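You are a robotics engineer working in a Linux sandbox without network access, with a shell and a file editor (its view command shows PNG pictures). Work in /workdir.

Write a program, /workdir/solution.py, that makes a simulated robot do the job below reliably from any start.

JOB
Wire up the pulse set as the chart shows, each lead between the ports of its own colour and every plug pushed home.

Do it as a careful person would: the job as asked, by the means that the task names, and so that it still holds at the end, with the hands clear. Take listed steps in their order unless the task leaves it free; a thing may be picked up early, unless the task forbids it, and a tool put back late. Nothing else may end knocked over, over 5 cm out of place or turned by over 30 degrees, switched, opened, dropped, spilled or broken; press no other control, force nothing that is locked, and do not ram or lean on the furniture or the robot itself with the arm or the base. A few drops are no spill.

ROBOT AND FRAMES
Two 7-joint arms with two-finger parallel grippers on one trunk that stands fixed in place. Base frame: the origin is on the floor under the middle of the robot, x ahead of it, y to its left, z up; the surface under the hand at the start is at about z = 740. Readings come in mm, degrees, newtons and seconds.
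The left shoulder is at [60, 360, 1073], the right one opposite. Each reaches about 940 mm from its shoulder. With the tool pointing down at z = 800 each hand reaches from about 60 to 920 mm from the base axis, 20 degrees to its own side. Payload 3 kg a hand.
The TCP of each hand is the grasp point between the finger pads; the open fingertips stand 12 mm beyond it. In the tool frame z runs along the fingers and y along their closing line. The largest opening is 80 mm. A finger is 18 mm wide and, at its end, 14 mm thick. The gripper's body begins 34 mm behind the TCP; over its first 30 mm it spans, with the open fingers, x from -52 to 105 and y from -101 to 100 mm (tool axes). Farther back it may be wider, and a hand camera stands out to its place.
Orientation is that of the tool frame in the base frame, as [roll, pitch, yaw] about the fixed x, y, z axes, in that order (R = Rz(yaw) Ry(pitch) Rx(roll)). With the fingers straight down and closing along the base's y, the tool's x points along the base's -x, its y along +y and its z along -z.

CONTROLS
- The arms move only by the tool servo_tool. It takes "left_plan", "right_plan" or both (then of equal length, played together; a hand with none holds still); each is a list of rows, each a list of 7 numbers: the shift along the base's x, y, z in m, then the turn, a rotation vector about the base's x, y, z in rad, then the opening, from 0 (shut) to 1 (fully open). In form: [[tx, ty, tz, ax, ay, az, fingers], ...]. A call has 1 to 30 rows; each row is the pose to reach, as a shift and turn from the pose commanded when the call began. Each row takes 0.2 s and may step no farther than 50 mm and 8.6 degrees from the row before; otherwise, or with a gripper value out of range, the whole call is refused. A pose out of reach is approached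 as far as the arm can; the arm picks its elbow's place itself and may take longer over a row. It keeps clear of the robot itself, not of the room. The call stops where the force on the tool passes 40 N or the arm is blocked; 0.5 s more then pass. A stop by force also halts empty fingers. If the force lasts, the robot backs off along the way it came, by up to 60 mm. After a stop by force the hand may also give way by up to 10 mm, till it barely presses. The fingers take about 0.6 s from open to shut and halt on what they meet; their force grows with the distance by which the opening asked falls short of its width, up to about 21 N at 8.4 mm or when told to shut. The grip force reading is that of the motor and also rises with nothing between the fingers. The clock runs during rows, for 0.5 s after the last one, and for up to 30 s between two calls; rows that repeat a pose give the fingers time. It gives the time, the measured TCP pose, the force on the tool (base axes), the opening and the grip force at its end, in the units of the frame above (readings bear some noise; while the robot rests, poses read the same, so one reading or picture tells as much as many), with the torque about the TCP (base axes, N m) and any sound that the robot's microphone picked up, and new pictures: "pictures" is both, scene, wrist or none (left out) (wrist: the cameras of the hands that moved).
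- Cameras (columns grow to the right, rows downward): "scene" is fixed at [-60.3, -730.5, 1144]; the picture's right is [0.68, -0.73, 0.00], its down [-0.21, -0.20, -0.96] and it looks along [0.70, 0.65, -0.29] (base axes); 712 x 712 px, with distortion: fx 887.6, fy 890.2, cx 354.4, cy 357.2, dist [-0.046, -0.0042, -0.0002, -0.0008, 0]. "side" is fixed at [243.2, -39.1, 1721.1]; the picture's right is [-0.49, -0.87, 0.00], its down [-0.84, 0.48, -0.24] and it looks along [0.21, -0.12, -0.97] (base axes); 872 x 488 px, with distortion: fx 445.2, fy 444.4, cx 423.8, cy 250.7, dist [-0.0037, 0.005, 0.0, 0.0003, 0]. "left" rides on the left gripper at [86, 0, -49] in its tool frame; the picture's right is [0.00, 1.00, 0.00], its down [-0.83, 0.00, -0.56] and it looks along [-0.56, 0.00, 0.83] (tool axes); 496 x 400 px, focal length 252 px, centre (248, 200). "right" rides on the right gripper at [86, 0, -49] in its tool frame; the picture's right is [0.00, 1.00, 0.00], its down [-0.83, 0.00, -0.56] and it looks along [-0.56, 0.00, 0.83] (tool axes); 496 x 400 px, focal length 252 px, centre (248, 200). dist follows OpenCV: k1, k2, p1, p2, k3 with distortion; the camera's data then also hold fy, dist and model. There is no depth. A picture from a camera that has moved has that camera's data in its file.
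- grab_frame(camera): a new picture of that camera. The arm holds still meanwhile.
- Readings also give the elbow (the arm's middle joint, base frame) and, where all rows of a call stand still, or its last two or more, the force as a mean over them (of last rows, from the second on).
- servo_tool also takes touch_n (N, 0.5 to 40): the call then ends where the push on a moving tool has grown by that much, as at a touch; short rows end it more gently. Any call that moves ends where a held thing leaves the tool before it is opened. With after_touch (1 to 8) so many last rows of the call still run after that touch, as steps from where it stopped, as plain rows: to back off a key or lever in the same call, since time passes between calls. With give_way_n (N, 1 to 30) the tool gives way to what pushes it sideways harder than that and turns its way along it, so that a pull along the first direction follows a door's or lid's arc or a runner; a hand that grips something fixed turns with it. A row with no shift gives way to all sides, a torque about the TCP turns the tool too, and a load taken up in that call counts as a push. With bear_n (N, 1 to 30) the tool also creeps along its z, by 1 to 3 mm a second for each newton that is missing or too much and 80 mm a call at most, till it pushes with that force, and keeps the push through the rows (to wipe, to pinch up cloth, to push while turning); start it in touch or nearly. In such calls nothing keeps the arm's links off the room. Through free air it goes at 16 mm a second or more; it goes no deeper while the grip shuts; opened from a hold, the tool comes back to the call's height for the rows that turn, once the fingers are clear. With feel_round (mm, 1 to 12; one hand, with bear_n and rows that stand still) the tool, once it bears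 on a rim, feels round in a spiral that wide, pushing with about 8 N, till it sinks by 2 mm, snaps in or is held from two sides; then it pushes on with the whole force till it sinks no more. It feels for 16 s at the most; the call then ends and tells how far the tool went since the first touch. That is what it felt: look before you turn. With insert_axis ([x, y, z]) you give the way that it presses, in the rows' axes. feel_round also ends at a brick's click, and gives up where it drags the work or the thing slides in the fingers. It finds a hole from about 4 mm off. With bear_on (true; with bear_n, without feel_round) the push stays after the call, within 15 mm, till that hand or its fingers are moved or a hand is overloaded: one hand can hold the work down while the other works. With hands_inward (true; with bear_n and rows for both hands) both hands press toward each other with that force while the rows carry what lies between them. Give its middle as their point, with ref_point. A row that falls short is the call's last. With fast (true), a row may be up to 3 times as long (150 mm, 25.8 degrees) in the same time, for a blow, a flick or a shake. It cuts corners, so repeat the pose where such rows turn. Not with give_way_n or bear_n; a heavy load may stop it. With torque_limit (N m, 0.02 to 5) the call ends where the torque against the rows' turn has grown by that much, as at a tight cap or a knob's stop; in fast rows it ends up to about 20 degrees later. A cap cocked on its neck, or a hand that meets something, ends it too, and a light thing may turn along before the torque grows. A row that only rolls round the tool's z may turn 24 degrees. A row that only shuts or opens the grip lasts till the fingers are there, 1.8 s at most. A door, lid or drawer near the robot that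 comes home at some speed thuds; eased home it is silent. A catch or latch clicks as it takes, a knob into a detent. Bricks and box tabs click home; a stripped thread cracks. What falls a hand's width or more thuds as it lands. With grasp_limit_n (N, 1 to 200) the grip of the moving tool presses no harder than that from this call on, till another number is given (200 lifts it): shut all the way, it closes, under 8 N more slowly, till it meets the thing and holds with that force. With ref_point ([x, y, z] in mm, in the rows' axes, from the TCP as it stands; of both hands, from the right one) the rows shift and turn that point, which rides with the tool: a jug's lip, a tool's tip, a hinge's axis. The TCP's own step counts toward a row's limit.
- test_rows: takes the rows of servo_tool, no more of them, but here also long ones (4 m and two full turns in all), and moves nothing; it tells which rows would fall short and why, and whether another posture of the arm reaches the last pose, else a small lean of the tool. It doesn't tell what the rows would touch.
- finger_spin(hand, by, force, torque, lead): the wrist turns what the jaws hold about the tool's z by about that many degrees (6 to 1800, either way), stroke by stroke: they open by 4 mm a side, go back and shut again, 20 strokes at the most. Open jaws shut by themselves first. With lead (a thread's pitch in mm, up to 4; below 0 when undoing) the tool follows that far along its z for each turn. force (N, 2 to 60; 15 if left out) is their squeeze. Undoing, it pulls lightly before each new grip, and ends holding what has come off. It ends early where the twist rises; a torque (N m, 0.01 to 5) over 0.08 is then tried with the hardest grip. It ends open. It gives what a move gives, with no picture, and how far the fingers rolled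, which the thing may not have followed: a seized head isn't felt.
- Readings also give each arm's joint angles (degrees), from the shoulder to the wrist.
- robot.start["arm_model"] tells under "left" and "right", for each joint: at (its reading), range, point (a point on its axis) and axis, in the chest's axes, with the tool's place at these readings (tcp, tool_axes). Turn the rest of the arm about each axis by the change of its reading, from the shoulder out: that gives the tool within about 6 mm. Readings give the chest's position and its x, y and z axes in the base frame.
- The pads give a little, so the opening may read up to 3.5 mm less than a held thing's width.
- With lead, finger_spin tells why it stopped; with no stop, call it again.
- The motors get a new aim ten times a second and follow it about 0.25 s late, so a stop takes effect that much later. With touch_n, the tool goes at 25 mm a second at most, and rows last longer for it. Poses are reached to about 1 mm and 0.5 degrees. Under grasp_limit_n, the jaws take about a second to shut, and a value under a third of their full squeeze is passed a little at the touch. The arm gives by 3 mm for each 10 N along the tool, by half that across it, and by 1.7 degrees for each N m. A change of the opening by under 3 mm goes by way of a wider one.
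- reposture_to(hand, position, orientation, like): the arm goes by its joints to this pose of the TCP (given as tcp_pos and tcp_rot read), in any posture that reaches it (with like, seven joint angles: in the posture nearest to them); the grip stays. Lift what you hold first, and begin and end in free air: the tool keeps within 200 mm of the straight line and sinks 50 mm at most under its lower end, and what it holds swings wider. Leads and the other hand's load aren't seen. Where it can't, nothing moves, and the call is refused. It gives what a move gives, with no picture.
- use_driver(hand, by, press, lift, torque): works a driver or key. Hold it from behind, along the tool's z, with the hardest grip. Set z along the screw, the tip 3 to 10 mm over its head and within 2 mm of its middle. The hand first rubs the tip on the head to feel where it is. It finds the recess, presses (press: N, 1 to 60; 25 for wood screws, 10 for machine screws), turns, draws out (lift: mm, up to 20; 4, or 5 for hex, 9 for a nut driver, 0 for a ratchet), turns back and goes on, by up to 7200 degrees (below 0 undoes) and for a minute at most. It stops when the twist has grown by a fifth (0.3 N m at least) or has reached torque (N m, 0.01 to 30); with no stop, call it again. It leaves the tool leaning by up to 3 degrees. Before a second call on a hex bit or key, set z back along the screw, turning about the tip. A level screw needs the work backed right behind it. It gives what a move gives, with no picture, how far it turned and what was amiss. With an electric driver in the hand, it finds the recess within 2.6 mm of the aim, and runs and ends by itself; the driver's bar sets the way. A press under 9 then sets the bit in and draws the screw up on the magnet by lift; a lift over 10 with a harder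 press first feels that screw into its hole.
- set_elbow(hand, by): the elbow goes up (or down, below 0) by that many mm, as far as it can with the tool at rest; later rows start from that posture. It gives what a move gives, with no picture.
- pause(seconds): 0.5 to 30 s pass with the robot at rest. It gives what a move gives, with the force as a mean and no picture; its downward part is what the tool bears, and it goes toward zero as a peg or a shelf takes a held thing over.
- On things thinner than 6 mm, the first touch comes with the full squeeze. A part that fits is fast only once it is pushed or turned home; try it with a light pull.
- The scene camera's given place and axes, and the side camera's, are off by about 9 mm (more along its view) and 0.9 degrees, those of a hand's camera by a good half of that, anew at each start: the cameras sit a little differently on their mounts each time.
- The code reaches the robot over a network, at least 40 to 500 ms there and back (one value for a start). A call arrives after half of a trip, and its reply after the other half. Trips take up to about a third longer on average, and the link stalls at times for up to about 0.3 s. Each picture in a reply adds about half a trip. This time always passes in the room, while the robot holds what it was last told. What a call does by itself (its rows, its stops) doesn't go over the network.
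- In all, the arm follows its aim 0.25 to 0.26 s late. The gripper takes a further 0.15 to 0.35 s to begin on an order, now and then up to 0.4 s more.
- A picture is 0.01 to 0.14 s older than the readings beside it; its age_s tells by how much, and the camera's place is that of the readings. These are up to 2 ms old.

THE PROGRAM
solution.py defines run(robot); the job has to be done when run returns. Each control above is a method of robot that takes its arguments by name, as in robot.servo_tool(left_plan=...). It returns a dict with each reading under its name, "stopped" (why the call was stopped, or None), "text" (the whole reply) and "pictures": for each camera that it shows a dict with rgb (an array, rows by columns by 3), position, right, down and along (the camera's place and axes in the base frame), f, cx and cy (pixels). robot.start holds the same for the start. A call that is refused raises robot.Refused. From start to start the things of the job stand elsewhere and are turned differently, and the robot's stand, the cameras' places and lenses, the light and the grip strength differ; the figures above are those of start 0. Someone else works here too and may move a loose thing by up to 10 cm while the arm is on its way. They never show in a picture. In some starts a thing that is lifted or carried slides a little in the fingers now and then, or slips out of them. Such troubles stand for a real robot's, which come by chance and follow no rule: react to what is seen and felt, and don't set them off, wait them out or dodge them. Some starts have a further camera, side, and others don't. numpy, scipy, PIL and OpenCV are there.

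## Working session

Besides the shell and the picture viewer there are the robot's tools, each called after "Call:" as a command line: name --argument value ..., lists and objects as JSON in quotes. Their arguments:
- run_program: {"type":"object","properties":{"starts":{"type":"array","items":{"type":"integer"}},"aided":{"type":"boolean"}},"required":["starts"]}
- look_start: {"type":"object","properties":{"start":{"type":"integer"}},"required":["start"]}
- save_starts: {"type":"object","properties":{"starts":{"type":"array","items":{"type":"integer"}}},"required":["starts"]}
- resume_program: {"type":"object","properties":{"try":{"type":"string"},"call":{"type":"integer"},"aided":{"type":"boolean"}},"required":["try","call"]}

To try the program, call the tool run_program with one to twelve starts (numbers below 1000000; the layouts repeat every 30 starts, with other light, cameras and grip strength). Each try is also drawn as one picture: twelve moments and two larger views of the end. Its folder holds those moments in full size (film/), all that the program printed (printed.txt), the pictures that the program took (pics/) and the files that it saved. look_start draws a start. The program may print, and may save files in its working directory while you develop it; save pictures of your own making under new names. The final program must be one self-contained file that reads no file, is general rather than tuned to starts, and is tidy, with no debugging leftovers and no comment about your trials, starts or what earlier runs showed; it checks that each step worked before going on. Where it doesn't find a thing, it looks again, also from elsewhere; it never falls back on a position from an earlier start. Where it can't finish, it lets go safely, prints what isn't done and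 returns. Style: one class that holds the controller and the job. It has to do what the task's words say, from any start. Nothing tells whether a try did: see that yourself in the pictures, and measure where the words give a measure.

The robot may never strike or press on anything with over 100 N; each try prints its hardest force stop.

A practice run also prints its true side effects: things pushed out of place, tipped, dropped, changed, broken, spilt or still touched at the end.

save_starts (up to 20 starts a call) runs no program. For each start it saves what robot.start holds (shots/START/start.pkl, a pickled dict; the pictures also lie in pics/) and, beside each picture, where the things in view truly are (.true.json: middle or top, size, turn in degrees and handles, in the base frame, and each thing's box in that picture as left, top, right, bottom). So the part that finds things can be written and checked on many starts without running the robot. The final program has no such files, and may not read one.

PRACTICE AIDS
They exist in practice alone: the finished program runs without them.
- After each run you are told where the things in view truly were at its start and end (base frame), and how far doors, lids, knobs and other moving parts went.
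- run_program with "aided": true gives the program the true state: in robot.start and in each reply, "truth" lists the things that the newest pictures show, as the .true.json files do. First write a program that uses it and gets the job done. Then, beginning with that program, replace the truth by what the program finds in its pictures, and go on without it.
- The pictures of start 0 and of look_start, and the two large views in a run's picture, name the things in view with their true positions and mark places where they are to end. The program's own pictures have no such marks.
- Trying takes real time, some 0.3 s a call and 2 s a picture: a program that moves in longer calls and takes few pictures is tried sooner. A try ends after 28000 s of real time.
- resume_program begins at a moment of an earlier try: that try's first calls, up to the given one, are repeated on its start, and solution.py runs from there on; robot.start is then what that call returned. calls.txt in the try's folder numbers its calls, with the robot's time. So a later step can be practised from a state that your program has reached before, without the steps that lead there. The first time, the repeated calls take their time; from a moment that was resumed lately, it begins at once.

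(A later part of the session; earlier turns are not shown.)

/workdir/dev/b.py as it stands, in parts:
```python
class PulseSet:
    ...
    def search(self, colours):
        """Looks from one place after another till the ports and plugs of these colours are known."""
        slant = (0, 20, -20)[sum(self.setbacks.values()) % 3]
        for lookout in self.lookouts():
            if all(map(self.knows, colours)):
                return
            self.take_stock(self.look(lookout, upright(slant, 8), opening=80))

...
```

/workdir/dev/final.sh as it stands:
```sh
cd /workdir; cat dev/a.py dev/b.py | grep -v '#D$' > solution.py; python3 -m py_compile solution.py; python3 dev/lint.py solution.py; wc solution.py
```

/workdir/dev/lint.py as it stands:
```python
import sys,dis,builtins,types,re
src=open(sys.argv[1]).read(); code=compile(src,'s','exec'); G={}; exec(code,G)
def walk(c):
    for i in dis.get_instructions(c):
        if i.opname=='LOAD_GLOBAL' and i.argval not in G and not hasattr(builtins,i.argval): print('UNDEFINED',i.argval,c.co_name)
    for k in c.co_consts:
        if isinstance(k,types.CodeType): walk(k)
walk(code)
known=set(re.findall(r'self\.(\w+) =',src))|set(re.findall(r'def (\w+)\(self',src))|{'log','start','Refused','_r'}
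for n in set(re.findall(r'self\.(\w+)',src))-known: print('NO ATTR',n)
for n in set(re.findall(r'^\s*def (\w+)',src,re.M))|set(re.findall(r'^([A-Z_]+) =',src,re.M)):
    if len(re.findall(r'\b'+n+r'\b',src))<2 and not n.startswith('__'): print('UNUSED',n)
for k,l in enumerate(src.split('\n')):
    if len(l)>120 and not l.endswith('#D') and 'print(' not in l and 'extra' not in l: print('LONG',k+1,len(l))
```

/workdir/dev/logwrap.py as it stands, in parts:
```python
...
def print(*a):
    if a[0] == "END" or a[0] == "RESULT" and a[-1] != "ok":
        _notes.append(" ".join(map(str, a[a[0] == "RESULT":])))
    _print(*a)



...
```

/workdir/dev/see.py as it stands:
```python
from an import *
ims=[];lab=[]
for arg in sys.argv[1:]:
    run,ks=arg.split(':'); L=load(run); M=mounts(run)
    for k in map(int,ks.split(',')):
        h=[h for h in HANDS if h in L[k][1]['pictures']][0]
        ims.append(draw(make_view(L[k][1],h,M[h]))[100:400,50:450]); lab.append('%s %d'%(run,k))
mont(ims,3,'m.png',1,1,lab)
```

```bash
cd /workdir; grep -B14 -A3 "has slid in the fingers$" runs/051_start7094/printed.txt | head -22 | cut -c1-200; grep -B3 "RESULT CROSSED" runs/051_start6008/printed.txt | cut -c1-200; grep MOUNT runs/051*/printed.txt; python3 - <<'E'
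import re,glob,numpy as np
rows=[]
for f in sorted(glob.glob('runs/051*/printed.txt')):
    D={'left':[],'right':[]};R={'left':[],'right':[]};h=None;S=[]
    for l in open(f):
        if l.startswith('CONNECT'): h='left' if ' left ' in l else 'right'; nm=re.findall(r"'(\w+)'",l)
        if l.startswith('PLUG') and h:
            m=re.search(r'dz ([-\d.]+)',l); m and D[h].append(float(m.group(1)))
        if l.startswith('RING') and h:
            m=re.search(r'array\(\[([^\]]*)\]\), ([-\d.]+), ([-\d.]+)',l)
            if m: R[h].append([*map(float,m.group(1).split(','))][:2])
        if l.startswith('PUSH') and 'SNAP' in l: S.append(nm[0][:3]+nm[1][0]+':'+l.split()[1]+'/'+re.search(r'\[ *([-\d.]+)',l)[1])
    print(f.split('/')[1],[(round(float(np.median(D[h])),1),np.median(R[h],axis=0).round(1).tolist()) for h in D],*S)
E
```

```text
CONNECT ('orange', 'box') right [ 594. -254.  746.] 5 [ 653. -248.  766.] 10
   #101 sight_plug>look>move 306.1 r [586.1, -209.5, 820.7] [179.9, 0.1, -175.4] F [0.11, -0.39, -0.41] o 24.0 {'pictures': 'wrist'}
   #102 connect>pick>move 307.9 r [594.6, -254.8, 819.5] [-179.9, 5.8, -174.9] F [-0.2, 0.5, 0.1] o 24.0 
   #103 pick>look>move 310.4 r [596.7, -254.4, 789.5] [-179.9, 5.8, -174.8] F [0.26, 0.0, -0.03] o 24.0 {'pictures': 'wrist', 'touch_n': 4}
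PLUG [ 594.6 -254.6  746.5] 4.9 0.67 0.68 0.71 dz 0.8 pitch 1.5
   #104 take_hold>pinch>move 313.4 r [597.3, -254.2, 763.4] [-180.0, 6.1, -174.9] F [-0.3, -0.4, 0.4] o 24.0 {'touch_n': 4}
   #105 take_hold>pinch>move 315.3 r [597.9, -254.3, 756.4] [-180.0, 6.1, -175.3] F [-0.4, 0.1, 0.2] o 24.0 {'touch_n': 4}
   #106 take_hold>pinch>move 317.0 r [597.8, -254.4, 756.4] [-180.0, 6.1, -175.4] F [-0.02, 0.06, 0.05] o 12.1 
   #107 take_hold>look>move 318.3 r [597.8, -254.4, 756.4] [-180.0, 6.1, -175.4] F [-0.08, 0.15, -0.26] o 12.1 {'pictures': 'wrist'}
HELD [4.2  0.   9.51] [ 4.55 -0.6   9.47] 0.68
   #108 pick>rise>move 320.3 r [598.3, -253.7, 820.2] [-180.0, 6.1, -175.4] F [0.1, 0.9, 0.5] o 12.1 
   #109 sight_port>look>move 322.0 r [610.9, -214.1, 819.7] [-180.0, 0.0, -170.4] F [0.22, 0.18, -0.41] o 12.1 {'pictures': 'wrist'}
   #110 plug_in>line_up>move 325.0 r [596.1, -257.0, 820.7] [-179.9, 5.8, -170.4] F [0.3, -0.6, 0.6] o 12.1 
   #111 line_up>look>move 327.9 r [595.5, -257.3, 775.4] [179.9, 6.2, -170.4] F [0.13, 0.02, -0.02] o 12.1 {'pictures': 'wrist', 'touch_n': 4}
orange lead, box end: the plug has slid in the fingers
RESULT ('orange', 'box') the plug has slid in the fingers
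   #112 put_down>rise>move 329.5 r [597.1, -257.5, 820.1] [179.9, 6.2, -170.4] F [-0.3, 0.1, -0.4] o 12.1 
   #113 back_out>put_down>move 330.8 r [576.2, -260.0, 819.9] [-179.9, 5.8, -170.4] F [-0.1, 0.0, -0.6] o 12.1 
   #114 back_out>put_down>move 334.0 r [576.6, -260.8, 763.6] [-179.9, 5.7, -170.4] F [-0.9, 0.0, -0.2] o 12.1 {'touch_n': 3}
   #207 take_hold>pinch>move 567.7 r [474.4, -14.2, 756.7] [179.7, 5.9, -178.4] F [0.0, 0.07, 0.09] o 12.1 
   #208 take_hold>look>move 569.0 r [474.4, -14.3, 756.7] [179.7, 5.9, -178.4] F [-0.13, -0.06, 0.2] o 12.1 {'pictures': 'wrist'}
HELD [ 2.26 -0.   10.02] [ 2.36  0.37 10.01] 0.51
RESULT CROSSED
runs/051_start6008/printed.txt:MOUNT right [-7.4  -3.93 -1.27  0.32  0.03  0.7 ] 0.13 17
runs/051_start6008/printed.txt:MOUNT left [-3.9  -1.65 18.3  -0.27  0.25  0.13] 0.14 14
runs/051_start7010/printed.txt:MOUNT right [-2.79 -3.27  2.18 -0.64  0.29 -0.05] 0.18 18
runs/051_start7010/printed.txt:MOUNT left [-1.45 -0.37 -0.7   0.44 -0.68  0.03] 0.16 18
runs/051_start7025/printed.txt:MOUNT right [-5.48 -2.03 13.   -0.54 -0.64 -0.33] 0.11 13
runs/051_start7025/printed.txt:MOUNT left [-8.44  3.31  2.19 -0.04 -0.47 -0.12] 0.16 21
runs/051_start7041/printed.txt:MOUNT right [  2.3   -3.56 -12.08  -0.03   0.15   0.17] 0.18 22
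runs/051_start7041/printed.txt:MOUNT left [ 3.51 -5.68 -1.97 -0.39  0.24 -0.38] 0.12 8
runs/051_start7064/printed.txt:MOUNT right [ 3.64  4.15 -1.91  0.35 -0.31  0.38] 0.26 17
runs/051_start7064/printed.txt:MOUNT left [-2.66  2.86 -2.84 -0.48 -0.35  0.1 ] 0.16 18
runs/051_start7070/printed.txt:MOUNT right [ 3.99  1.07 -5.9   0.38  0.27 -0.19] 0.23 21
runs/051_start7070/printed.txt:MOUNT left [-0.47  2.49  6.63 -0.05  0.5   0.03] 0.19 19
runs/051_start7089/printed.txt:MOUNT right [-7.03 -3.39  1.59  0.63 -0.3   0.12] 0.16 14
runs/051_start7089/printed.txt:MOUNT left [-8.09 -2.72  0.79 -0.01  0.2   0.29] 0.17 13
runs/051_start7094/printed.txt:MOUNT right [ 1.42 -0.8   2.1   0.38  0.44 -0.46] 0.23 15
runs/051_start7094/printed.txt:MOUNT left [ 5.35 -2.35  2.74 -0.25 -0.44 -0.14] 0.16 16
runs/051_start7101/printed.txt:MOUNT right [-5.76  1.82  4.39 -0.02  0.06  0.05] 0.16 18
runs/051_start7101/printed.txt:MOUNT left [-1.2   1.84 -3.22  0.42  0.1   0.26] 0.26 8
runs/051_start7110/printed.txt:MOUNT right [-9.18 -2.09 13.92  0.39 -0.31 -0.27] 0.14 16
runs/051_start7110/printed.txt:MOUNT left [ 5.57  0.73  0.97  0.11  0.4  -0.04] 0.15 9
051_start6008 [(-0.2, [0.3, 0.2]), (1.2, [0.3, 0.0])] blab:7.5/10.1 blub:7.5/12.54 greb:7.5/12.37 grec:8.5/14.66 orab:8.5/13.91 orac:7.5/12.61 blac:6.0/10. bluc:7.5/13.02
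051_start7010 [(0.0, [-0.6, 0.0]), (-0.3, [-0.1, 0.1])] blab:6.0/9.02 blub:7.5/13.36 bluc:8.5/13.54 blac:6.0/8.47 orac:7.5/13.71 greb:7.5/12.31 grec:8.5/13.83 orab:8.5/14.32
051_start7025 [(0.1, [-0.4, 0.0]), (-0.1, [-0.6, 0.1])] blab:6.0/7.93 blac:6.0/10.2 greb:7.5/13.23 orab:7.5/12.49 grec:8.5/14.4 blub:7.5/12.76 bluc:7.5/13.92 orac:7.5/12.65
051_start7041 [(-0.0, [0.3, 0.0]), (0.2, [-0.4, -0.0])] blab:6.0/8.16 blub:8.5/16.19 greb:8.5/14.95 grec:7.5/11.85 blac:6.0/9.47 orab:9.5/18.18 orac:7.5/12.42 bluc:8.5/13.43
051_start7064 [(0.1, [0.2, 0.1]), (0.5, [-0.2, -0.3])] blab:6.0/8.32 blub:7.5/11.95 greb:7.5/13.35 orab:7.5/12.99 grec:8.5/13.99 orac:7.5/12.01 bluc:8.5/15.96 blac:7.5/11.86
051_start7070 [(0.4, [-0.2, -0.2]), (0.0, [0.4, -0.5])] blab:7.5/10.37 blub:7.5/12.47 orac:7.5/12.34 bluc:7.5/12.3 blac:7.5/10.21 greb:8.5/15.8 grec:7.5/12.4 orab:7.5/12.4
051_start7089 [(-0.7, [0.5, 0.0]), (-0.1, [0.1, -0.0])] blab:6.0/9.33 blub:8.5/14.2 greb:8.5/15.27 grec:7.5/13.74 orab:7.5/13.02 orac:7.5/12.49 blac:6.0/8.61 bluc:7.5/12.65
051_start7094 [(-0.1, [0.1, 0.0]), (0.4, [-0.1, 0.2])] blab:6.0/9.8 blub:7.5/12.86 greb:8.5/14.28 grec:7.5/11.77 orac:7.5/13.03 bluc:7.5/12.38 blac:6.0/9.12 orab:8.5/15.33
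051_start7101 [(0.2, [0.4, 0.1]), (0.3, [0.2, -0.0])] blab:6.0/9.5 blub:7.5/12.31 greb:8.5/15.16 grec:7.5/12.08 blac:6.0/9.05 orab:7.5/12.69 orac:7.5/12.11 bluc:7.5/11.99
051_start7110 [(0.5, [-0.0, -0.1]), (-0.1, [-0.2, -0.2])] blab:6.0/8.72 blub:7.5/12.39 greb:8.5/15.28 blac:6.0/10.36 orab:7.5/13.03 grec:8.5/13.38 orac:7.5/12.05 bluc:7.5/11.92
```

```bash
cd /workdir/dev; grep -B7 "MOUNT left" ../runs/051_start7041/printed.txt | cut -c1-130; OMP_NUM_THREADS=1 python3 see.py 051_start7094:107,109,111 051_start6008:208 051_start7041:$(grep -B5 "MOUNT left" ../runs/051_start7041/printed.txt | grep -o '#[0-9]*' | tr -d '#' | paste -sd,)
```

```text
   #12 use>park>move 78.4 r [420.6, -479.1, 961.7] [-180.0, 0.3, 179.7] F [-0.5, -0.8, 0.6] o 80.0 
   #13 calibrate>look>move 82.6 l [657.4, 98.9, 890.6] [179.9, -7.9, -179.9] F [-0.05, -0.32, -0.09] o 79.8 {'pictures': 'wrist'}
   #14 calibrate>look>move 96.4 l [619.3, 144.6, 861.3] [-179.7, -0.2, -178.1] F [-0.1, 0.29, 0.02] o 79.8 {'pictures': 'wrist'}
   #15 calibrate>look>move 99.7 l [673.5, 205.8, 818.7] [179.8, 0.0, -178.1] F [0.16, 0.4, 0.05] o 79.8 {'pictures': 'wrist'}
   #16 calibrate>look>move 103.3 l [678.4, 160.8, 820.7] [-180.0, 0.3, 147.2] F [-0.01, -0.15, 0.11] o 79.8 {'pictures': 'wrist'}
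   #17 calibrate>look>move 107.8 l [679.2, 132.2, 819.4] [179.8, -0.4, -143.3] F [-0.15, -0.2, 0.1] o 79.8 {'pictures': 'wrist'}
   #18 calibrate>look>move 111.2 l [676.7, 86.2, 820.1] [-179.8, 0.5, -177.6] F [-0.26, -0.15, 0.03] o 79.8 {'pictures': 'wrist'}
MOUNT left [ 3.51 -5.68 -1.97 -0.39  0.24 -0.38] 0.12 8
```

View /workdir/dev/m.png

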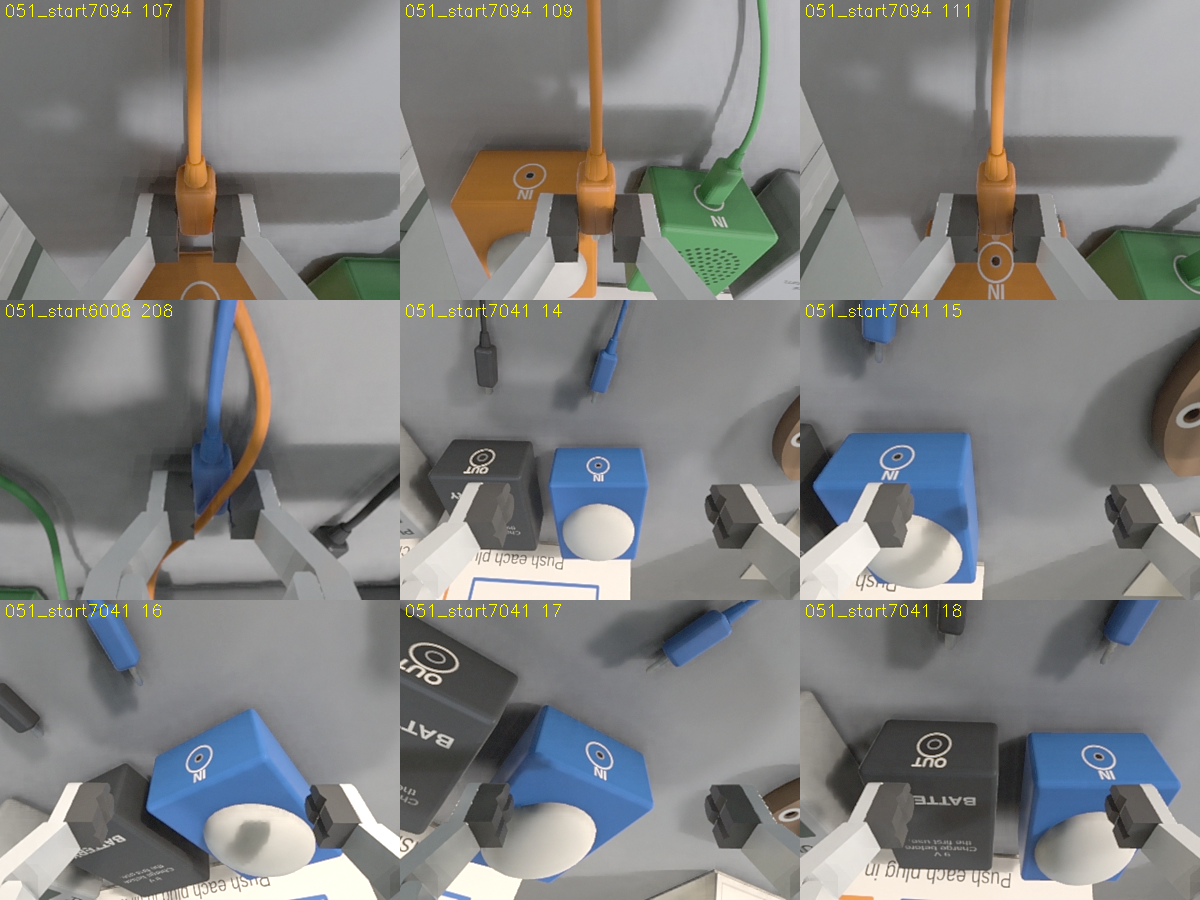

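```bash
cd /workdir; cp dev/a.py dev/a_052.py; cp dev/b.py dev/b_052.py; sh dev/final.sh; grep -n "print\|open(\|#" solution.py; md5sum solution.py
```

```text
  923  5243 43952 solution.py
48:# Geometry
83:# Pictures
153:# Ports: a coloured disc in a white ring, on an upright face
280:# Plugs: a rounded block with a tapered tail and a cable; its x runs toward the pin
443:    # Moving
501:    # Finding things
588:    # Choosing the next plug
618:    # Picking up and putting down
768:    # Plugging in
854:            print(f"{name[0]} lead, {name[1]} end: {trouble}")
916:            print(f"Giving up: {trouble}")
919:            print(f"Not done: the {colour} lead is not plugged in at its {end} end")
90df257f5243fe45afa152c0520d1613  solution.py
```

Call:
run_program --starts '[6010,6011,6012,6013,6014,6015,6016,6017,6018,6019]'

```text
start 6010: the program ran to its end; ended at 601 s after 237 calls; force stops 0; side effects: none; picture: runs/052_start6010/film.png
truly, at the start (base frame, mm): black lead middle [379.0, 47.0, 743.0]; black plug middle [482.0, 41.0, 746.0], turned -67.0 degrees; black plug middle [446.0, 126.0, 746.0], turned -67.0 degrees; blue lead middle [316.0, 45.0, 743.0]; blue plug middle [495.0, -29.0, 747.0], turned -74.0 degrees; blue plug middle [421.0, 208.0, 746.0], turned -73.0 degrees; orange lead middle [301.0, -125.0, 744.0]; orange plug middle [492.0, -81.0, 746.0], turned -112.0 degrees; orange plug middle [378.0, -302.0, 747.0], turned -120.0 degrees; green lead middle [349.0, -237.0, 743.0]; green plug middle [429.0, -168.0, 746.0], turned -75.0 degrees; green plug middle [453.0, -258.0, 746.0], turned -75.0 degrees; blue palm pad middle [618.0, 202.0, 770.0], turned -92.0 degrees; battery pack middle [624.0, 96.0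, 763.0], turned -83.0 degrees; orange palm pad middle [625.0, -348.0, 770.0], turned -106.0 degrees; tone speaker middle [626.0, -229.0, 765.0], turned -92.0 degrees
truly, at the end (base frame, mm): black lead middle [449.0, 43.0, 754.0]; black plug middle [531.0, -1.0, 766.0], turned -89.0 degrees; black plug middle [549.0, 85.0, 766.0], turned -83.0 degrees; blue lead middle [391.0, 71.0, 749.0]; blue plug middle [534.0, -47.0, 766.0], turned -89.0 degrees; blue plug middle [540.0, 205.0, 766.0], turned -92.0 degrees; orange lead middle [401.0, -174.0, 749.0]; orange plug middle [534.0, -92.0, 766.0], turned -90.0 degrees; orange plug middle [554.0, -327.0, 766.0], turned -106.0 degrees; green lead middle [459.0, -190.0, 753.0]; green plug middle [535.0, -138.0, 766.0], turned -90.0 degrees; green plug middle [569.0, -227.0, 766.0], turned -92.0 degrees; purple peg middle [320.0, 449.0, 761.0], turned 90.0 degrees; bear arm middle [393.0, 400.0, 748.0], turned -86.0 degrees; red peg middle [320.0, 413.0, 761.0], turned 90.0 degrees; bear body middle [508.0, 404.0, 754.0], turned -82.0 degrees

start 6011: the program ran to its end; ended at 670 s after 244 calls; force stops 0; side effects: none; picture: runs/052_start6011/film.png
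truly, at the start (base frame, mm): black lead middle [493.0, 51.0, 743.0]; black plug middle [595.0, 36.0, 746.0], turned -71.0 degrees; black plug middle [565.0, 124.0, 746.0], turned -71.0 degrees; blue lead middle [382.0, 54.0, 742.0]; blue plug middle [555.0, -33.0, 746.0], turned -77.0 degrees; blue plug middle [498.0, 209.0, 746.0], turned -77.0 degrees; orange lead middle [373.0, -264.0, 742.0]; orange plug middle [455.0, -89.0, 746.0], turned -65.0 degrees; orange plug middle [559.0, -315.0, 746.0], turned -65.0 degrees; green lead middle [470.0, -160.0, 743.0]; green plug middle [573.0, -136.0, 746.0], turned -103.0 degrees; green plug middle [552.0, -227.0, 746.0], turned -103.0 degrees; battery pack middle [724.0, 102.0, 763.0], turned -87.0 degrees; blue palm pad middle [764.0, 226.0, 770.0], turned -76.0 degrees; pulse controller middle [724.0, -59.0, 765.0], turned -84.0 degrees; tone speaker middle [714.0, -216.0, 765.0], turned -93.0 degrees
truly, at the end (base frame, mm): black lead middle [559.0, 44.0, 753.0]; black plug middle [650.0, 2.0, 766.0], turned -83.0 degrees; black plug middle [648.0, 98.0, 766.0], turned -87.0 degrees; blue lead middle [527.0, 76.0, 749.0]; blue plug middle [658.0, -44.0, 766.0], turned -83.0 degrees; blue plug middle [691.0, 206.0, 766.0], turned -76.0 degrees; orange lead middle [507.0, -215.0, 749.0]; orange plug middle [663.0, -89.0, 766.0], turned -83.0 degrees; orange plug middle [649.0, -341.0, 766.0], turned -97.0 degrees; green lead middle [570.0, -173.0, 754.0]; green plug middle [669.0, -135.0, 766.0], turned -83.0 degrees; green plug middle [659.0, -212.0, 766.0], turned -94.0 degrees; purple peg middle [420.0, 449.0, 761.0], turned 90.0 degrees; green peg middle [380.0, 449.0, 761.0], turned 90.0 degrees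; red peg middle [420.0, 413.0, 761.0], turned 90.0 degrees; pink peg middle [380.0, 413.0, 761.0], turned 90.0 degrees

start 6012: the program ran to its end; ended at 619 s after 249 calls; force stops 0; side effects: none; picture: runs/052_start6012/film.png
truly, at the start (base frame, mm): black lead middle [526.0, 155.0, 743.0]; black plug middle [610.0, 95.0, 746.0], turned -99.0 degrees; black plug middle [624.0, 187.0, 746.0], turned -99.0 degrees; blue lead middle [457.0, 119.0, 742.0]; blue plug middle [602.0, -8.0, 746.0], turned -91.0 degrees; blue plug middle [608.0, 241.0, 746.0], turned -91.0 degrees; orange lead middle [464.0, -165.0, 742.0]; orange plug middle [611.0, -40.0, 746.0], turned -90.0 degrees; orange plug middle [612.0, -289.0, 746.0], turned -90.0 degrees; green lead middle [525.0, -155.0, 743.0]; green plug middle [629.0, -141.0, 746.0], turned -108.0 degrees; green plug middle [600.0, -229.0, 746.0], turned -108.0 degrees; orange palm pad middle [759.0, -309.0, 770.0], turned -100.0 degrees; tone speaker middle [780.0, -182.0, 765.0], turned -99.0 degrees; battery pack middle [749.0, 134.0, 763.0], turned -87.0 degrees; yellow peg middle [470.0, 391.0, 761.0], turned 90.0 degrees
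truly, at the end (base frame, mm): black lead middle [584.0, 89.0, 754.0]; black plug middle [675.0, 49.0, 766.0], turned -91.0 degrees; black plug middle [676.0, 131.0, 767.0], turned -87.0 degrees; blue lead middle [543.0, 98.0, 749.0]; blue plug middle [676.0, 4.0, 766.0], turned -92.0 degrees; blue plug middle [704.0, 230.0, 766.0], turned -52.0 degrees; orange lead middle [530.0, -168.0, 749.0]; orange plug middle [675.0, -42.0, 766.0], turned -92.0 degrees; orange plug middle [682.0, -297.0, 766.0], turned -100.0 degrees; green lead middle [606.0, -139.0, 754.0]; green plug middle [673.0, -88.0, 766.0], turned -92.0 degrees; green plug middle [722.0, -173.0, 766.0], turned -99.0 degrees; pink peg middle [430.0, 463.0, 761.0], turned 90.0 degrees; green peg middle [430.0, 499.0, 761.0], turned 90.0 degrees; orange peg middle [430.0, 427.0, 761.0], turned 90.0 degrees; red peg middle [470.0, 463.0, 761.0], turned 90.0 degrees

start 6013: the program ran to its end; ended at 637 s after 246 calls; force stops 0; side effects: none; picture: runs/052_start6013/film.png
truly, at the start (base frame, mm): black lead middle [498.0, 109.0, 743.0]; black plug middle [591.0, 64.0, 746.0], turned -89.0 degrees; black plug middle [589.0, 157.0, 746.0], turned -89.0 degrees; blue lead middle [444.0, 157.0, 742.0]; blue plug middle [579.0, 18.0, 746.0], turned -96.0 degrees; blue plug middle [604.0, 266.0, 746.0], turned -96.0 degrees; orange lead middle [371.0, -118.0, 742.0]; orange plug middle [550.0, -44.0, 746.0], turned -108.0 degrees; orange plug middle [474.0, -282.0, 746.0], turned -108.0 degrees; green lead middle [503.0, -98.0, 743.0]; green plug middle [608.0, -112.0, 746.0], turned -123.0 degrees; green plug middle [557.0, -189.0, 746.0], turned -123.0 degrees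; tone speaker middle [740.0, -188.0, 765.0], turned -105.0 degrees; yellow peg middle [420.0, 391.0, 761.0], turned 90.0 degrees; blue palm pad middle [720.0, 248.0, 770.0], turned -85.0 degrees; battery pack middle [709.0, 136.0, 763.0], turned -86.0 degrees
truly, at the end (base frame, mm): black lead middle [562.0, 80.0, 754.0]; black plug middle [668.0, 48.0, 766.0], turned -92.0 degrees; black plug middle [636.0, 130.0, 766.0], turned -86.0 degrees; blue lead middle [507.0, 130.0, 749.0]; blue plug middle [668.0, 2.0, 766.0], turned -93.0 degrees; blue plug middle [643.0, 241.0, 766.0], turned -86.0 degrees; orange lead middle [525.0, -169.0, 749.0]; orange plug middle [665.0, -44.0, 766.0], turned -94.0 degrees; orange plug middle [681.0, -293.0, 766.0], turned -96.0 degrees; green lead middle [581.0, -129.0, 754.0]; green plug middle [663.0, -90.0, 766.0], turned -94.0 degrees; green plug middle [685.0, -173.0, 766.0], turned -105.0 degrees; red peg middle [420.0, 463.0, 761.0], turned 90.0 degrees; purple peg middle [420.0, 499.0, 761.0], turned 90.0 degrees; pink peg middle [380.0, 463.0, 761.0], turned 90.0 degrees; green peg middle [380.0, 499.0, 761.0], turned 90.0 degrees

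start 6014: the program ran to its end; ended at 571 s after 238 calls; force stops 0; side effects: none; picture: runs/052_start6014/film.png
truly, at the start (base frame, mm): black lead middle [486.0, 130.0, 743.0]; black plug middle [586.0, 103.0, 746.0], turned -79.0 degrees; black plug middle [568.0, 194.0, 746.0], turned -79.0 degrees; blue lead middle [412.0, 162.0, 742.0]; blue plug middle [570.0, 51.0, 746.0], turned -85.0 degrees; blue plug middle [550.0, 299.0, 746.0], turned -85.0 degrees; orange lead middle [439.0, -141.0, 742.0]; orange plug middle [578.0, -6.0, 746.0], turned -86.0 degrees; orange plug middle [596.0, -255.0, 746.0], turned -86.0 degrees; green lead middle [442.0, -67.0, 743.0]; green plug middle [545.0, -48.0, 746.0], turned -105.0 degrees; green plug middle [521.0, -137.0, 746.0], turned -105.0 degrees; battery pack middle [695.0, 179.0, 763.0], turned -80.0 degrees; blue palm pad middle [695.0, 294.0, 770.0], turned -95.0 degrees; yellow peg middle [420.0, 441.0, 761.0], turned 90.0 degrees; pulse controller middle [701.0, 18.0, 765.0], turned -93.0 degrees
truly, at the end (base frame, mm): black lead middle [538.0, 117.0, 754.0]; black plug middle [636.0, 90.0, 767.0], turned -92.0 degrees; black plug middle [622.0, 164.0, 765.0], turned -80.0 degrees; blue lead middle [479.0, 176.0, 749.0]; blue plug middle [636.0, 44.0, 766.0], turned -93.0 degrees; blue plug middle [617.0, 300.0, 766.0], turned -94.0 degrees; orange lead middle [491.0, -140.0, 749.0]; orange plug middle [634.0, -2.0, 766.0], turned -93.0 degrees; orange plug middle [640.0, -250.0, 766.0], turned -81.0 degrees; green lead middle [541.0, -91.0, 753.0]; green plug middle [631.0, -48.0, 766.0], turned -93.0 degrees; green plug middle [639.0, -132.0, 766.0], turned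 -90.0 degrees; white peg middle [420.0, 477.0, 761.0], turned 90.0 degrees; red peg middle [420.0, 513.0, 761.0], turned 90.0 degrees; yellow peg middle [420.0, 441.0, 761.0], turned 90.0 degrees; orange peg middle [380.0, 477.0, 761.0], turned 90.0 degrees

start 6015: the program ran to its end; ended at 650 s after 235 calls; force stops 0; side effects: none; picture: runs/052_start6015/film.png
truly, at the start (base frame, mm): black lead middle [563.0, 88.0, 743.0]; black plug middle [620.0, 2.0, 746.0], turned -120.0 degrees; black plug middle [666.0, 83.0, 746.0], turned -120.0 degrees; blue lead middle [534.0, 81.0, 742.0]; blue plug middle [666.0, -61.0, 746.0], turned -97.0 degrees; blue plug middle [696.0, 186.0, 746.0], turned -97.0 degrees; orange lead middle [497.0, -244.0, 742.0]; orange plug middle [654.0, -131.0, 746.0], turned -94.0 degrees; orange plug middle [635.0, -379.0, 746.0], turned -94.0 degrees; green lead middle [524.0, -283.0, 743.0]; green plug middle [598.0, -207.0, 746.0], turned -71.0 degrees; green plug middle [629.0, -295.0, 746.0], turned -71.0 degrees; tone speaker middle [743.0, -268.0, 765.0], turned -84.0 degrees; orange palm pad middle [778.0, -376.0, 770.0], turned -91.0 degrees; blue peg middle [430.0, 291.0, 761.0], turned 90.0 degrees; yellow peg middle [470.0, 291.0, 761.0], turned 90.0 degrees
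truly, at the end (base frame, mm): black lead middle [617.0, -13.0, 755.0]; black plug middle [712.0, -41.0, 767.0], turned -92.0 degrees; black plug middle [703.0, 31.0, 767.0], turned -79.0 degrees; blue lead middle [577.0, 43.0, 749.0]; blue plug middle [711.0, -86.0, 766.0], turned -94.0 degrees; blue plug middle [741.0, 151.0, 766.0], turned -77.0 degrees; orange lead middle [556.0, -250.0, 749.0]; orange plug middle [708.0, -132.0, 766.0], turned -94.0 degrees; orange plug middle [701.0, -374.0, 766.0], turned -91.0 degrees; green lead middle [604.0, -224.0, 753.0]; green plug middle [704.0, -178.0, 766.0], turned -94.0 degrees; green plug middle [689.0, -275.0, 766.0], turned -83.0 degrees; green peg middle [430.0, 399.0, 761.0], turned 90.0 degrees; purple peg middle [470.0, 399.0, 761.0], turned 90.0 degrees; pink peg middle [430.0, 363.0, 761.0], turned 90.0 degrees; red peg middle [470.0, 363.0, 761.0], turned 90.0 degrees

start 6016: the program ran to its end; ended at 623 s after 241 calls; force stops 0; side effects: none; picture: runs/052_start6016/film.png
truly, at the start (base frame, mm): black lead middle [471.0, 117.0, 743.0]; black plug middle [572.0, 135.0, 746.0], turned -53.0 degrees; black plug middle [516.0, 210.0, 746.0], turned -53.0 degrees; blue lead middle [391.0, 162.0, 742.0]; blue plug middle [566.0, 79.0, 746.0], turned -76.0 degrees; blue plug middle [504.0, 320.0, 746.0], turned -76.0 degrees; orange lead middle [403.0, -140.0, 742.0]; orange plug middle [505.0, 24.0, 746.0], turned -72.0 degrees; orange plug middle [582.0, -213.0, 746.0], turned -72.0 degrees; green lead middle [499.0, -82.0, 743.0]; green plug middle [596.0, -41.0, 746.0], turned -93.0 degrees; green plug middle [591.0, -134.0, 746.0], turned -93.0 degrees;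 orange palm pad middle [733.0, -229.0, 770.0], turned -89.0 degrees; tone speaker middle [695.0, -132.0, 765.0], turned -90.0 degrees; yellow peg middle [420.0, 441.0, 761.0], turned 90.0 degrees; blue peg middle [380.0, 441.0, 761.0], turned 90.0 degrees
truly, at the end (base frame, mm): black lead middle [556.0, 128.0, 754.0]; black plug middle [675.0, 106.0, 767.0], turned -96.0 degrees; black plug middle [609.0, 182.0, 766.0], turned -86.0 degrees; blue lead middle [548.0, 188.0, 749.0]; blue plug middle [671.0, 61.0, 766.0], turned -98.0 degrees; blue plug middle [723.0, 298.0, 766.0], turned -85.0 degrees; orange lead middle [515.0, -112.0, 749.0]; orange plug middle [665.0, 16.0, 766.0], turned -98.0 degrees; orange plug middle [657.0, -231.0, 766.0], turned -88.0 degrees; green lead middle [558.0, -73.0, 753.0]; green plug middle [658.0, -30.0, 766.0], turned -98.0 degrees; green plug middle [642.0, -132.0, 766.0], turned -90.0 degrees; white peg middle [420.0, 477.0, 761.0], turned 90.0 degrees; red peg middle [420.0, 513.0, 761.0], turned 90.0 degrees; yellow peg middle [420.0, 441.0, 761.0], turned 90.0 degrees; blue peg middle [380.0, 441.0, 761.0], turned 90.0 degrees

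start 6017: the program ran to its end; ended at 680 s after 236 calls; force stops 0; side effects: none; picture: runs/052_start6017/film.png
truly, at the start (base frame, mm): black lead middle [446.0, 54.0, 743.0]; black plug middle [545.0, 26.0, 746.0], turned -79.0 degrees; black plug middle [528.0, 117.0, 746.0], turned -79.0 degrees; blue lead middle [380.0, 81.0, 742.0]; blue plug middle [538.0, -30.0, 746.0], turned -85.0 degrees; blue plug middle [518.0, 218.0, 746.0], turned -85.0 degrees; orange lead middle [337.0, -175.0, 742.0]; orange plug middle [511.0, -91.0, 746.0], turned -104.0 degrees; orange plug middle [449.0, -332.0, 746.0], turned -104.0 degrees; green lead middle [392.0, -158.0, 743.0]; green plug middle [496.0, -137.0, 746.0], turned -105.0 degrees; green plug middle [473.0, -227.0, 746.0], turned -104.0 degrees; battery pack middle [667.0, 97.0, 763.0], turned -85.0 degrees; blue palm pad middle [648.0, 203.0, 770.0], turned -86.0 degrees; wiring chart middle [868.0, -4.0, 873.0], turned -95.0 degrees; tone speaker middle [624.0, -232.0, 765.0], turned -91.0 degrees
truly, at the end (base frame, mm): black lead middle [496.0, 40.0, 754.0]; black plug middle [582.0, -7.0, 766.0], turned -87.0 degrees; black plug middle [592.0, 90.0, 766.0], turned -85.0 degrees; blue lead middle [432.0, 74.0, 749.0]; blue plug middle [586.0, -53.0, 766.0], turned -88.0 degrees; blue plug middle [573.0, 198.0, 766.0], turned -86.0 degrees; orange lead middle [433.0, -205.0, 749.0]; orange plug middle [588.0, -99.0, 766.0], turned -88.0 degrees; orange plug middle [578.0, -331.0, 766.0], turned -99.0 degrees; green lead middle [486.0, -183.0, 753.0]; green plug middle [590.0, -145.0, 766.0], turned -88.0 degrees; green plug middle [568.0, -231.0, 766.0], turned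 -92.0 degrees; purple peg middle [370.0, 449.0, 761.0], turned 90.0 degrees; red peg middle [370.0, 413.0, 761.0], turned 90.0 degrees; green peg middle [330.0, 449.0, 761.0], turned 90.0 degrees; pink peg middle [330.0, 413.0, 761.0], turned 90.0 degrees

start 6018: the program ran to its end; ended at 587 s after 240 calls; force stops 0; side effects: none; picture: runs/052_start6018/film.png
truly, at the start (base frame, mm): black lead middle [437.0, 154.0, 743.0]; black plug middle [523.0, 97.0, 746.0], turned -97.0 degrees; black plug middle [534.0, 189.0, 746.0], turned -97.0 degrees; blue lead middle [334.0, 210.0, 742.0]; blue plug middle [426.0, 40.0, 746.0], turned -112.0 degrees; blue plug middle [517.0, 271.0, 746.0], turned -112.0 degrees; orange lead middle [385.0, -120.0, 742.0]; orange plug middle [539.0, -3.0, 746.0], turned -93.0 degrees; orange plug middle [528.0, -251.0, 746.0], turned -93.0 degrees; green lead middle [434.0, -86.0, 743.0]; green plug middle [536.0, -58.0, 746.0], turned -101.0 degrees; green plug middle [519.0, -149.0, 746.0], turned -101.0 degrees; orange palm pad middle [678.0, -236.0, 770.0], turned -97.0 degrees; tone speaker middle [652.0, -128.0, 765.0], turned -84.0 degrees; battery pack middle [670.0, 197.0, 763.0], turned -85.0 degrees; blue palm pad middle [674.0, 302.0, 770.0], turned -85.0 degrees
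truly, at the end (base frame, mm): black lead middle [496.0, 142.0, 754.0]; black plug middle [577.0, 95.0, 766.0], turned -87.0 degrees; black plug middle [597.0, 189.0, 766.0], turned -85.0 degrees; blue lead middle [441.0, 168.0, 749.0]; blue plug middle [582.0, 49.0, 766.0], turned -87.0 degrees; blue plug middle [598.0, 295.0, 766.0], turned -85.0 degrees; orange lead middle [443.0, -116.0, 749.0]; orange plug middle [584.0, 3.0, 766.0], turned -87.0 degrees; orange plug middle [602.0, -228.0, 766.0], turned -96.0 degrees; green lead middle [497.0, -97.0, 753.0]; green plug middle [586.0, -43.0, 766.0], turned -87.0 degrees; green plug middle [595.0, -135.0, 766.0], turned -84.0 degrees; white peg middle [370.0, 477.0, 761.0], turned 90.0 degrees; red peg middle [370.0, 513.0, 761.0], turned 90.0 degrees; yellow peg middle [370.0, 441.0, 761.0], turned 90.0 degrees; bear arm middle [443.0, 500.0, 748.0], turned -86.0 degrees

start 6019: the program ran to its end; ended at 837 s after 284 calls; force stops 0; side effects: none; picture: runs/052_start6019/film.png
truly, at the start (base frame, mm): black lead middle [314.0, 133.0, 743.0]; black plug middle [399.0, 74.0, 746.0], turned -98.0 degrees; black plug middle [411.0, 166.0, 746.0], turned -98.0 degrees; blue lead middle [323.0, 149.0, 742.0]; blue plug middle [496.0, 62.0, 746.0], turned -77.0 degrees; blue plug middle [438.0, 304.0, 746.0], turned -77.0 degrees; orange lead middle [294.0, -120.0, 742.0]; orange plug middle [420.0, 26.0, 746.0], turned -81.0 degrees; orange plug middle [460.0, -219.0, 746.0], turned -81.0 degrees; green lead middle [381.0, -71.0, 743.0]; green plug middle [486.0, -57.0, 746.0], turned -109.0 degrees; green plug middle [456.0, -145.0, 746.0], turned -109.0 degrees; battery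 pack middle [600.0, 197.0, 763.0], turned -90.0 degrees; orange palm pad middle [626.0, -242.0, 770.0], turned -92.0 degrees; blue palm pad middle [660.0, 331.0, 770.0], turned -67.0 degrees; tone speaker middle [637.0, -132.0, 765.0], turned -108.0 degrees
truly, at the end (base frame, mm): black lead middle [437.0, 147.0, 754.0]; black plug middle [531.0, 100.0, 766.0], turned -89.0 degrees; black plug middle [525.0, 197.0, 767.0], turned -90.0 degrees; blue lead middle [415.0, 169.0, 749.0]; blue plug middle [534.0, 54.0, 766.0], turned -89.0 degrees; blue plug middle [591.0, 301.0, 766.0], turned -67.0 degrees; orange lead middle [393.0, -117.0, 749.0]; orange plug middle [534.0, 8.0, 766.0], turned -89.0 degrees; orange plug middle [548.0, -240.0, 766.0], turned -92.0 degrees; green lead middle [471.0, -85.0, 754.0]; green plug middle [534.0, -38.0, 766.0], turned -90.0 degrees; green plug middle [588.0, -116.0, 766.0], turned -107.0 degrees; bear arm middle [393.0, 500.0, 748.0], turned -86.0 degrees; white peg middle [320.0, 477.0, 761.0], turned 90.0 degrees; red peg middle [320.0, 513.0, 761.0], turned 90.0 degrees; yellow peg middle [320.0, 441.0, 761.0], turned 90.0 degrees
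orange lead, controller end: something lay on the plug or beside it
blue lead, controller end: the plug was hemmed in
```

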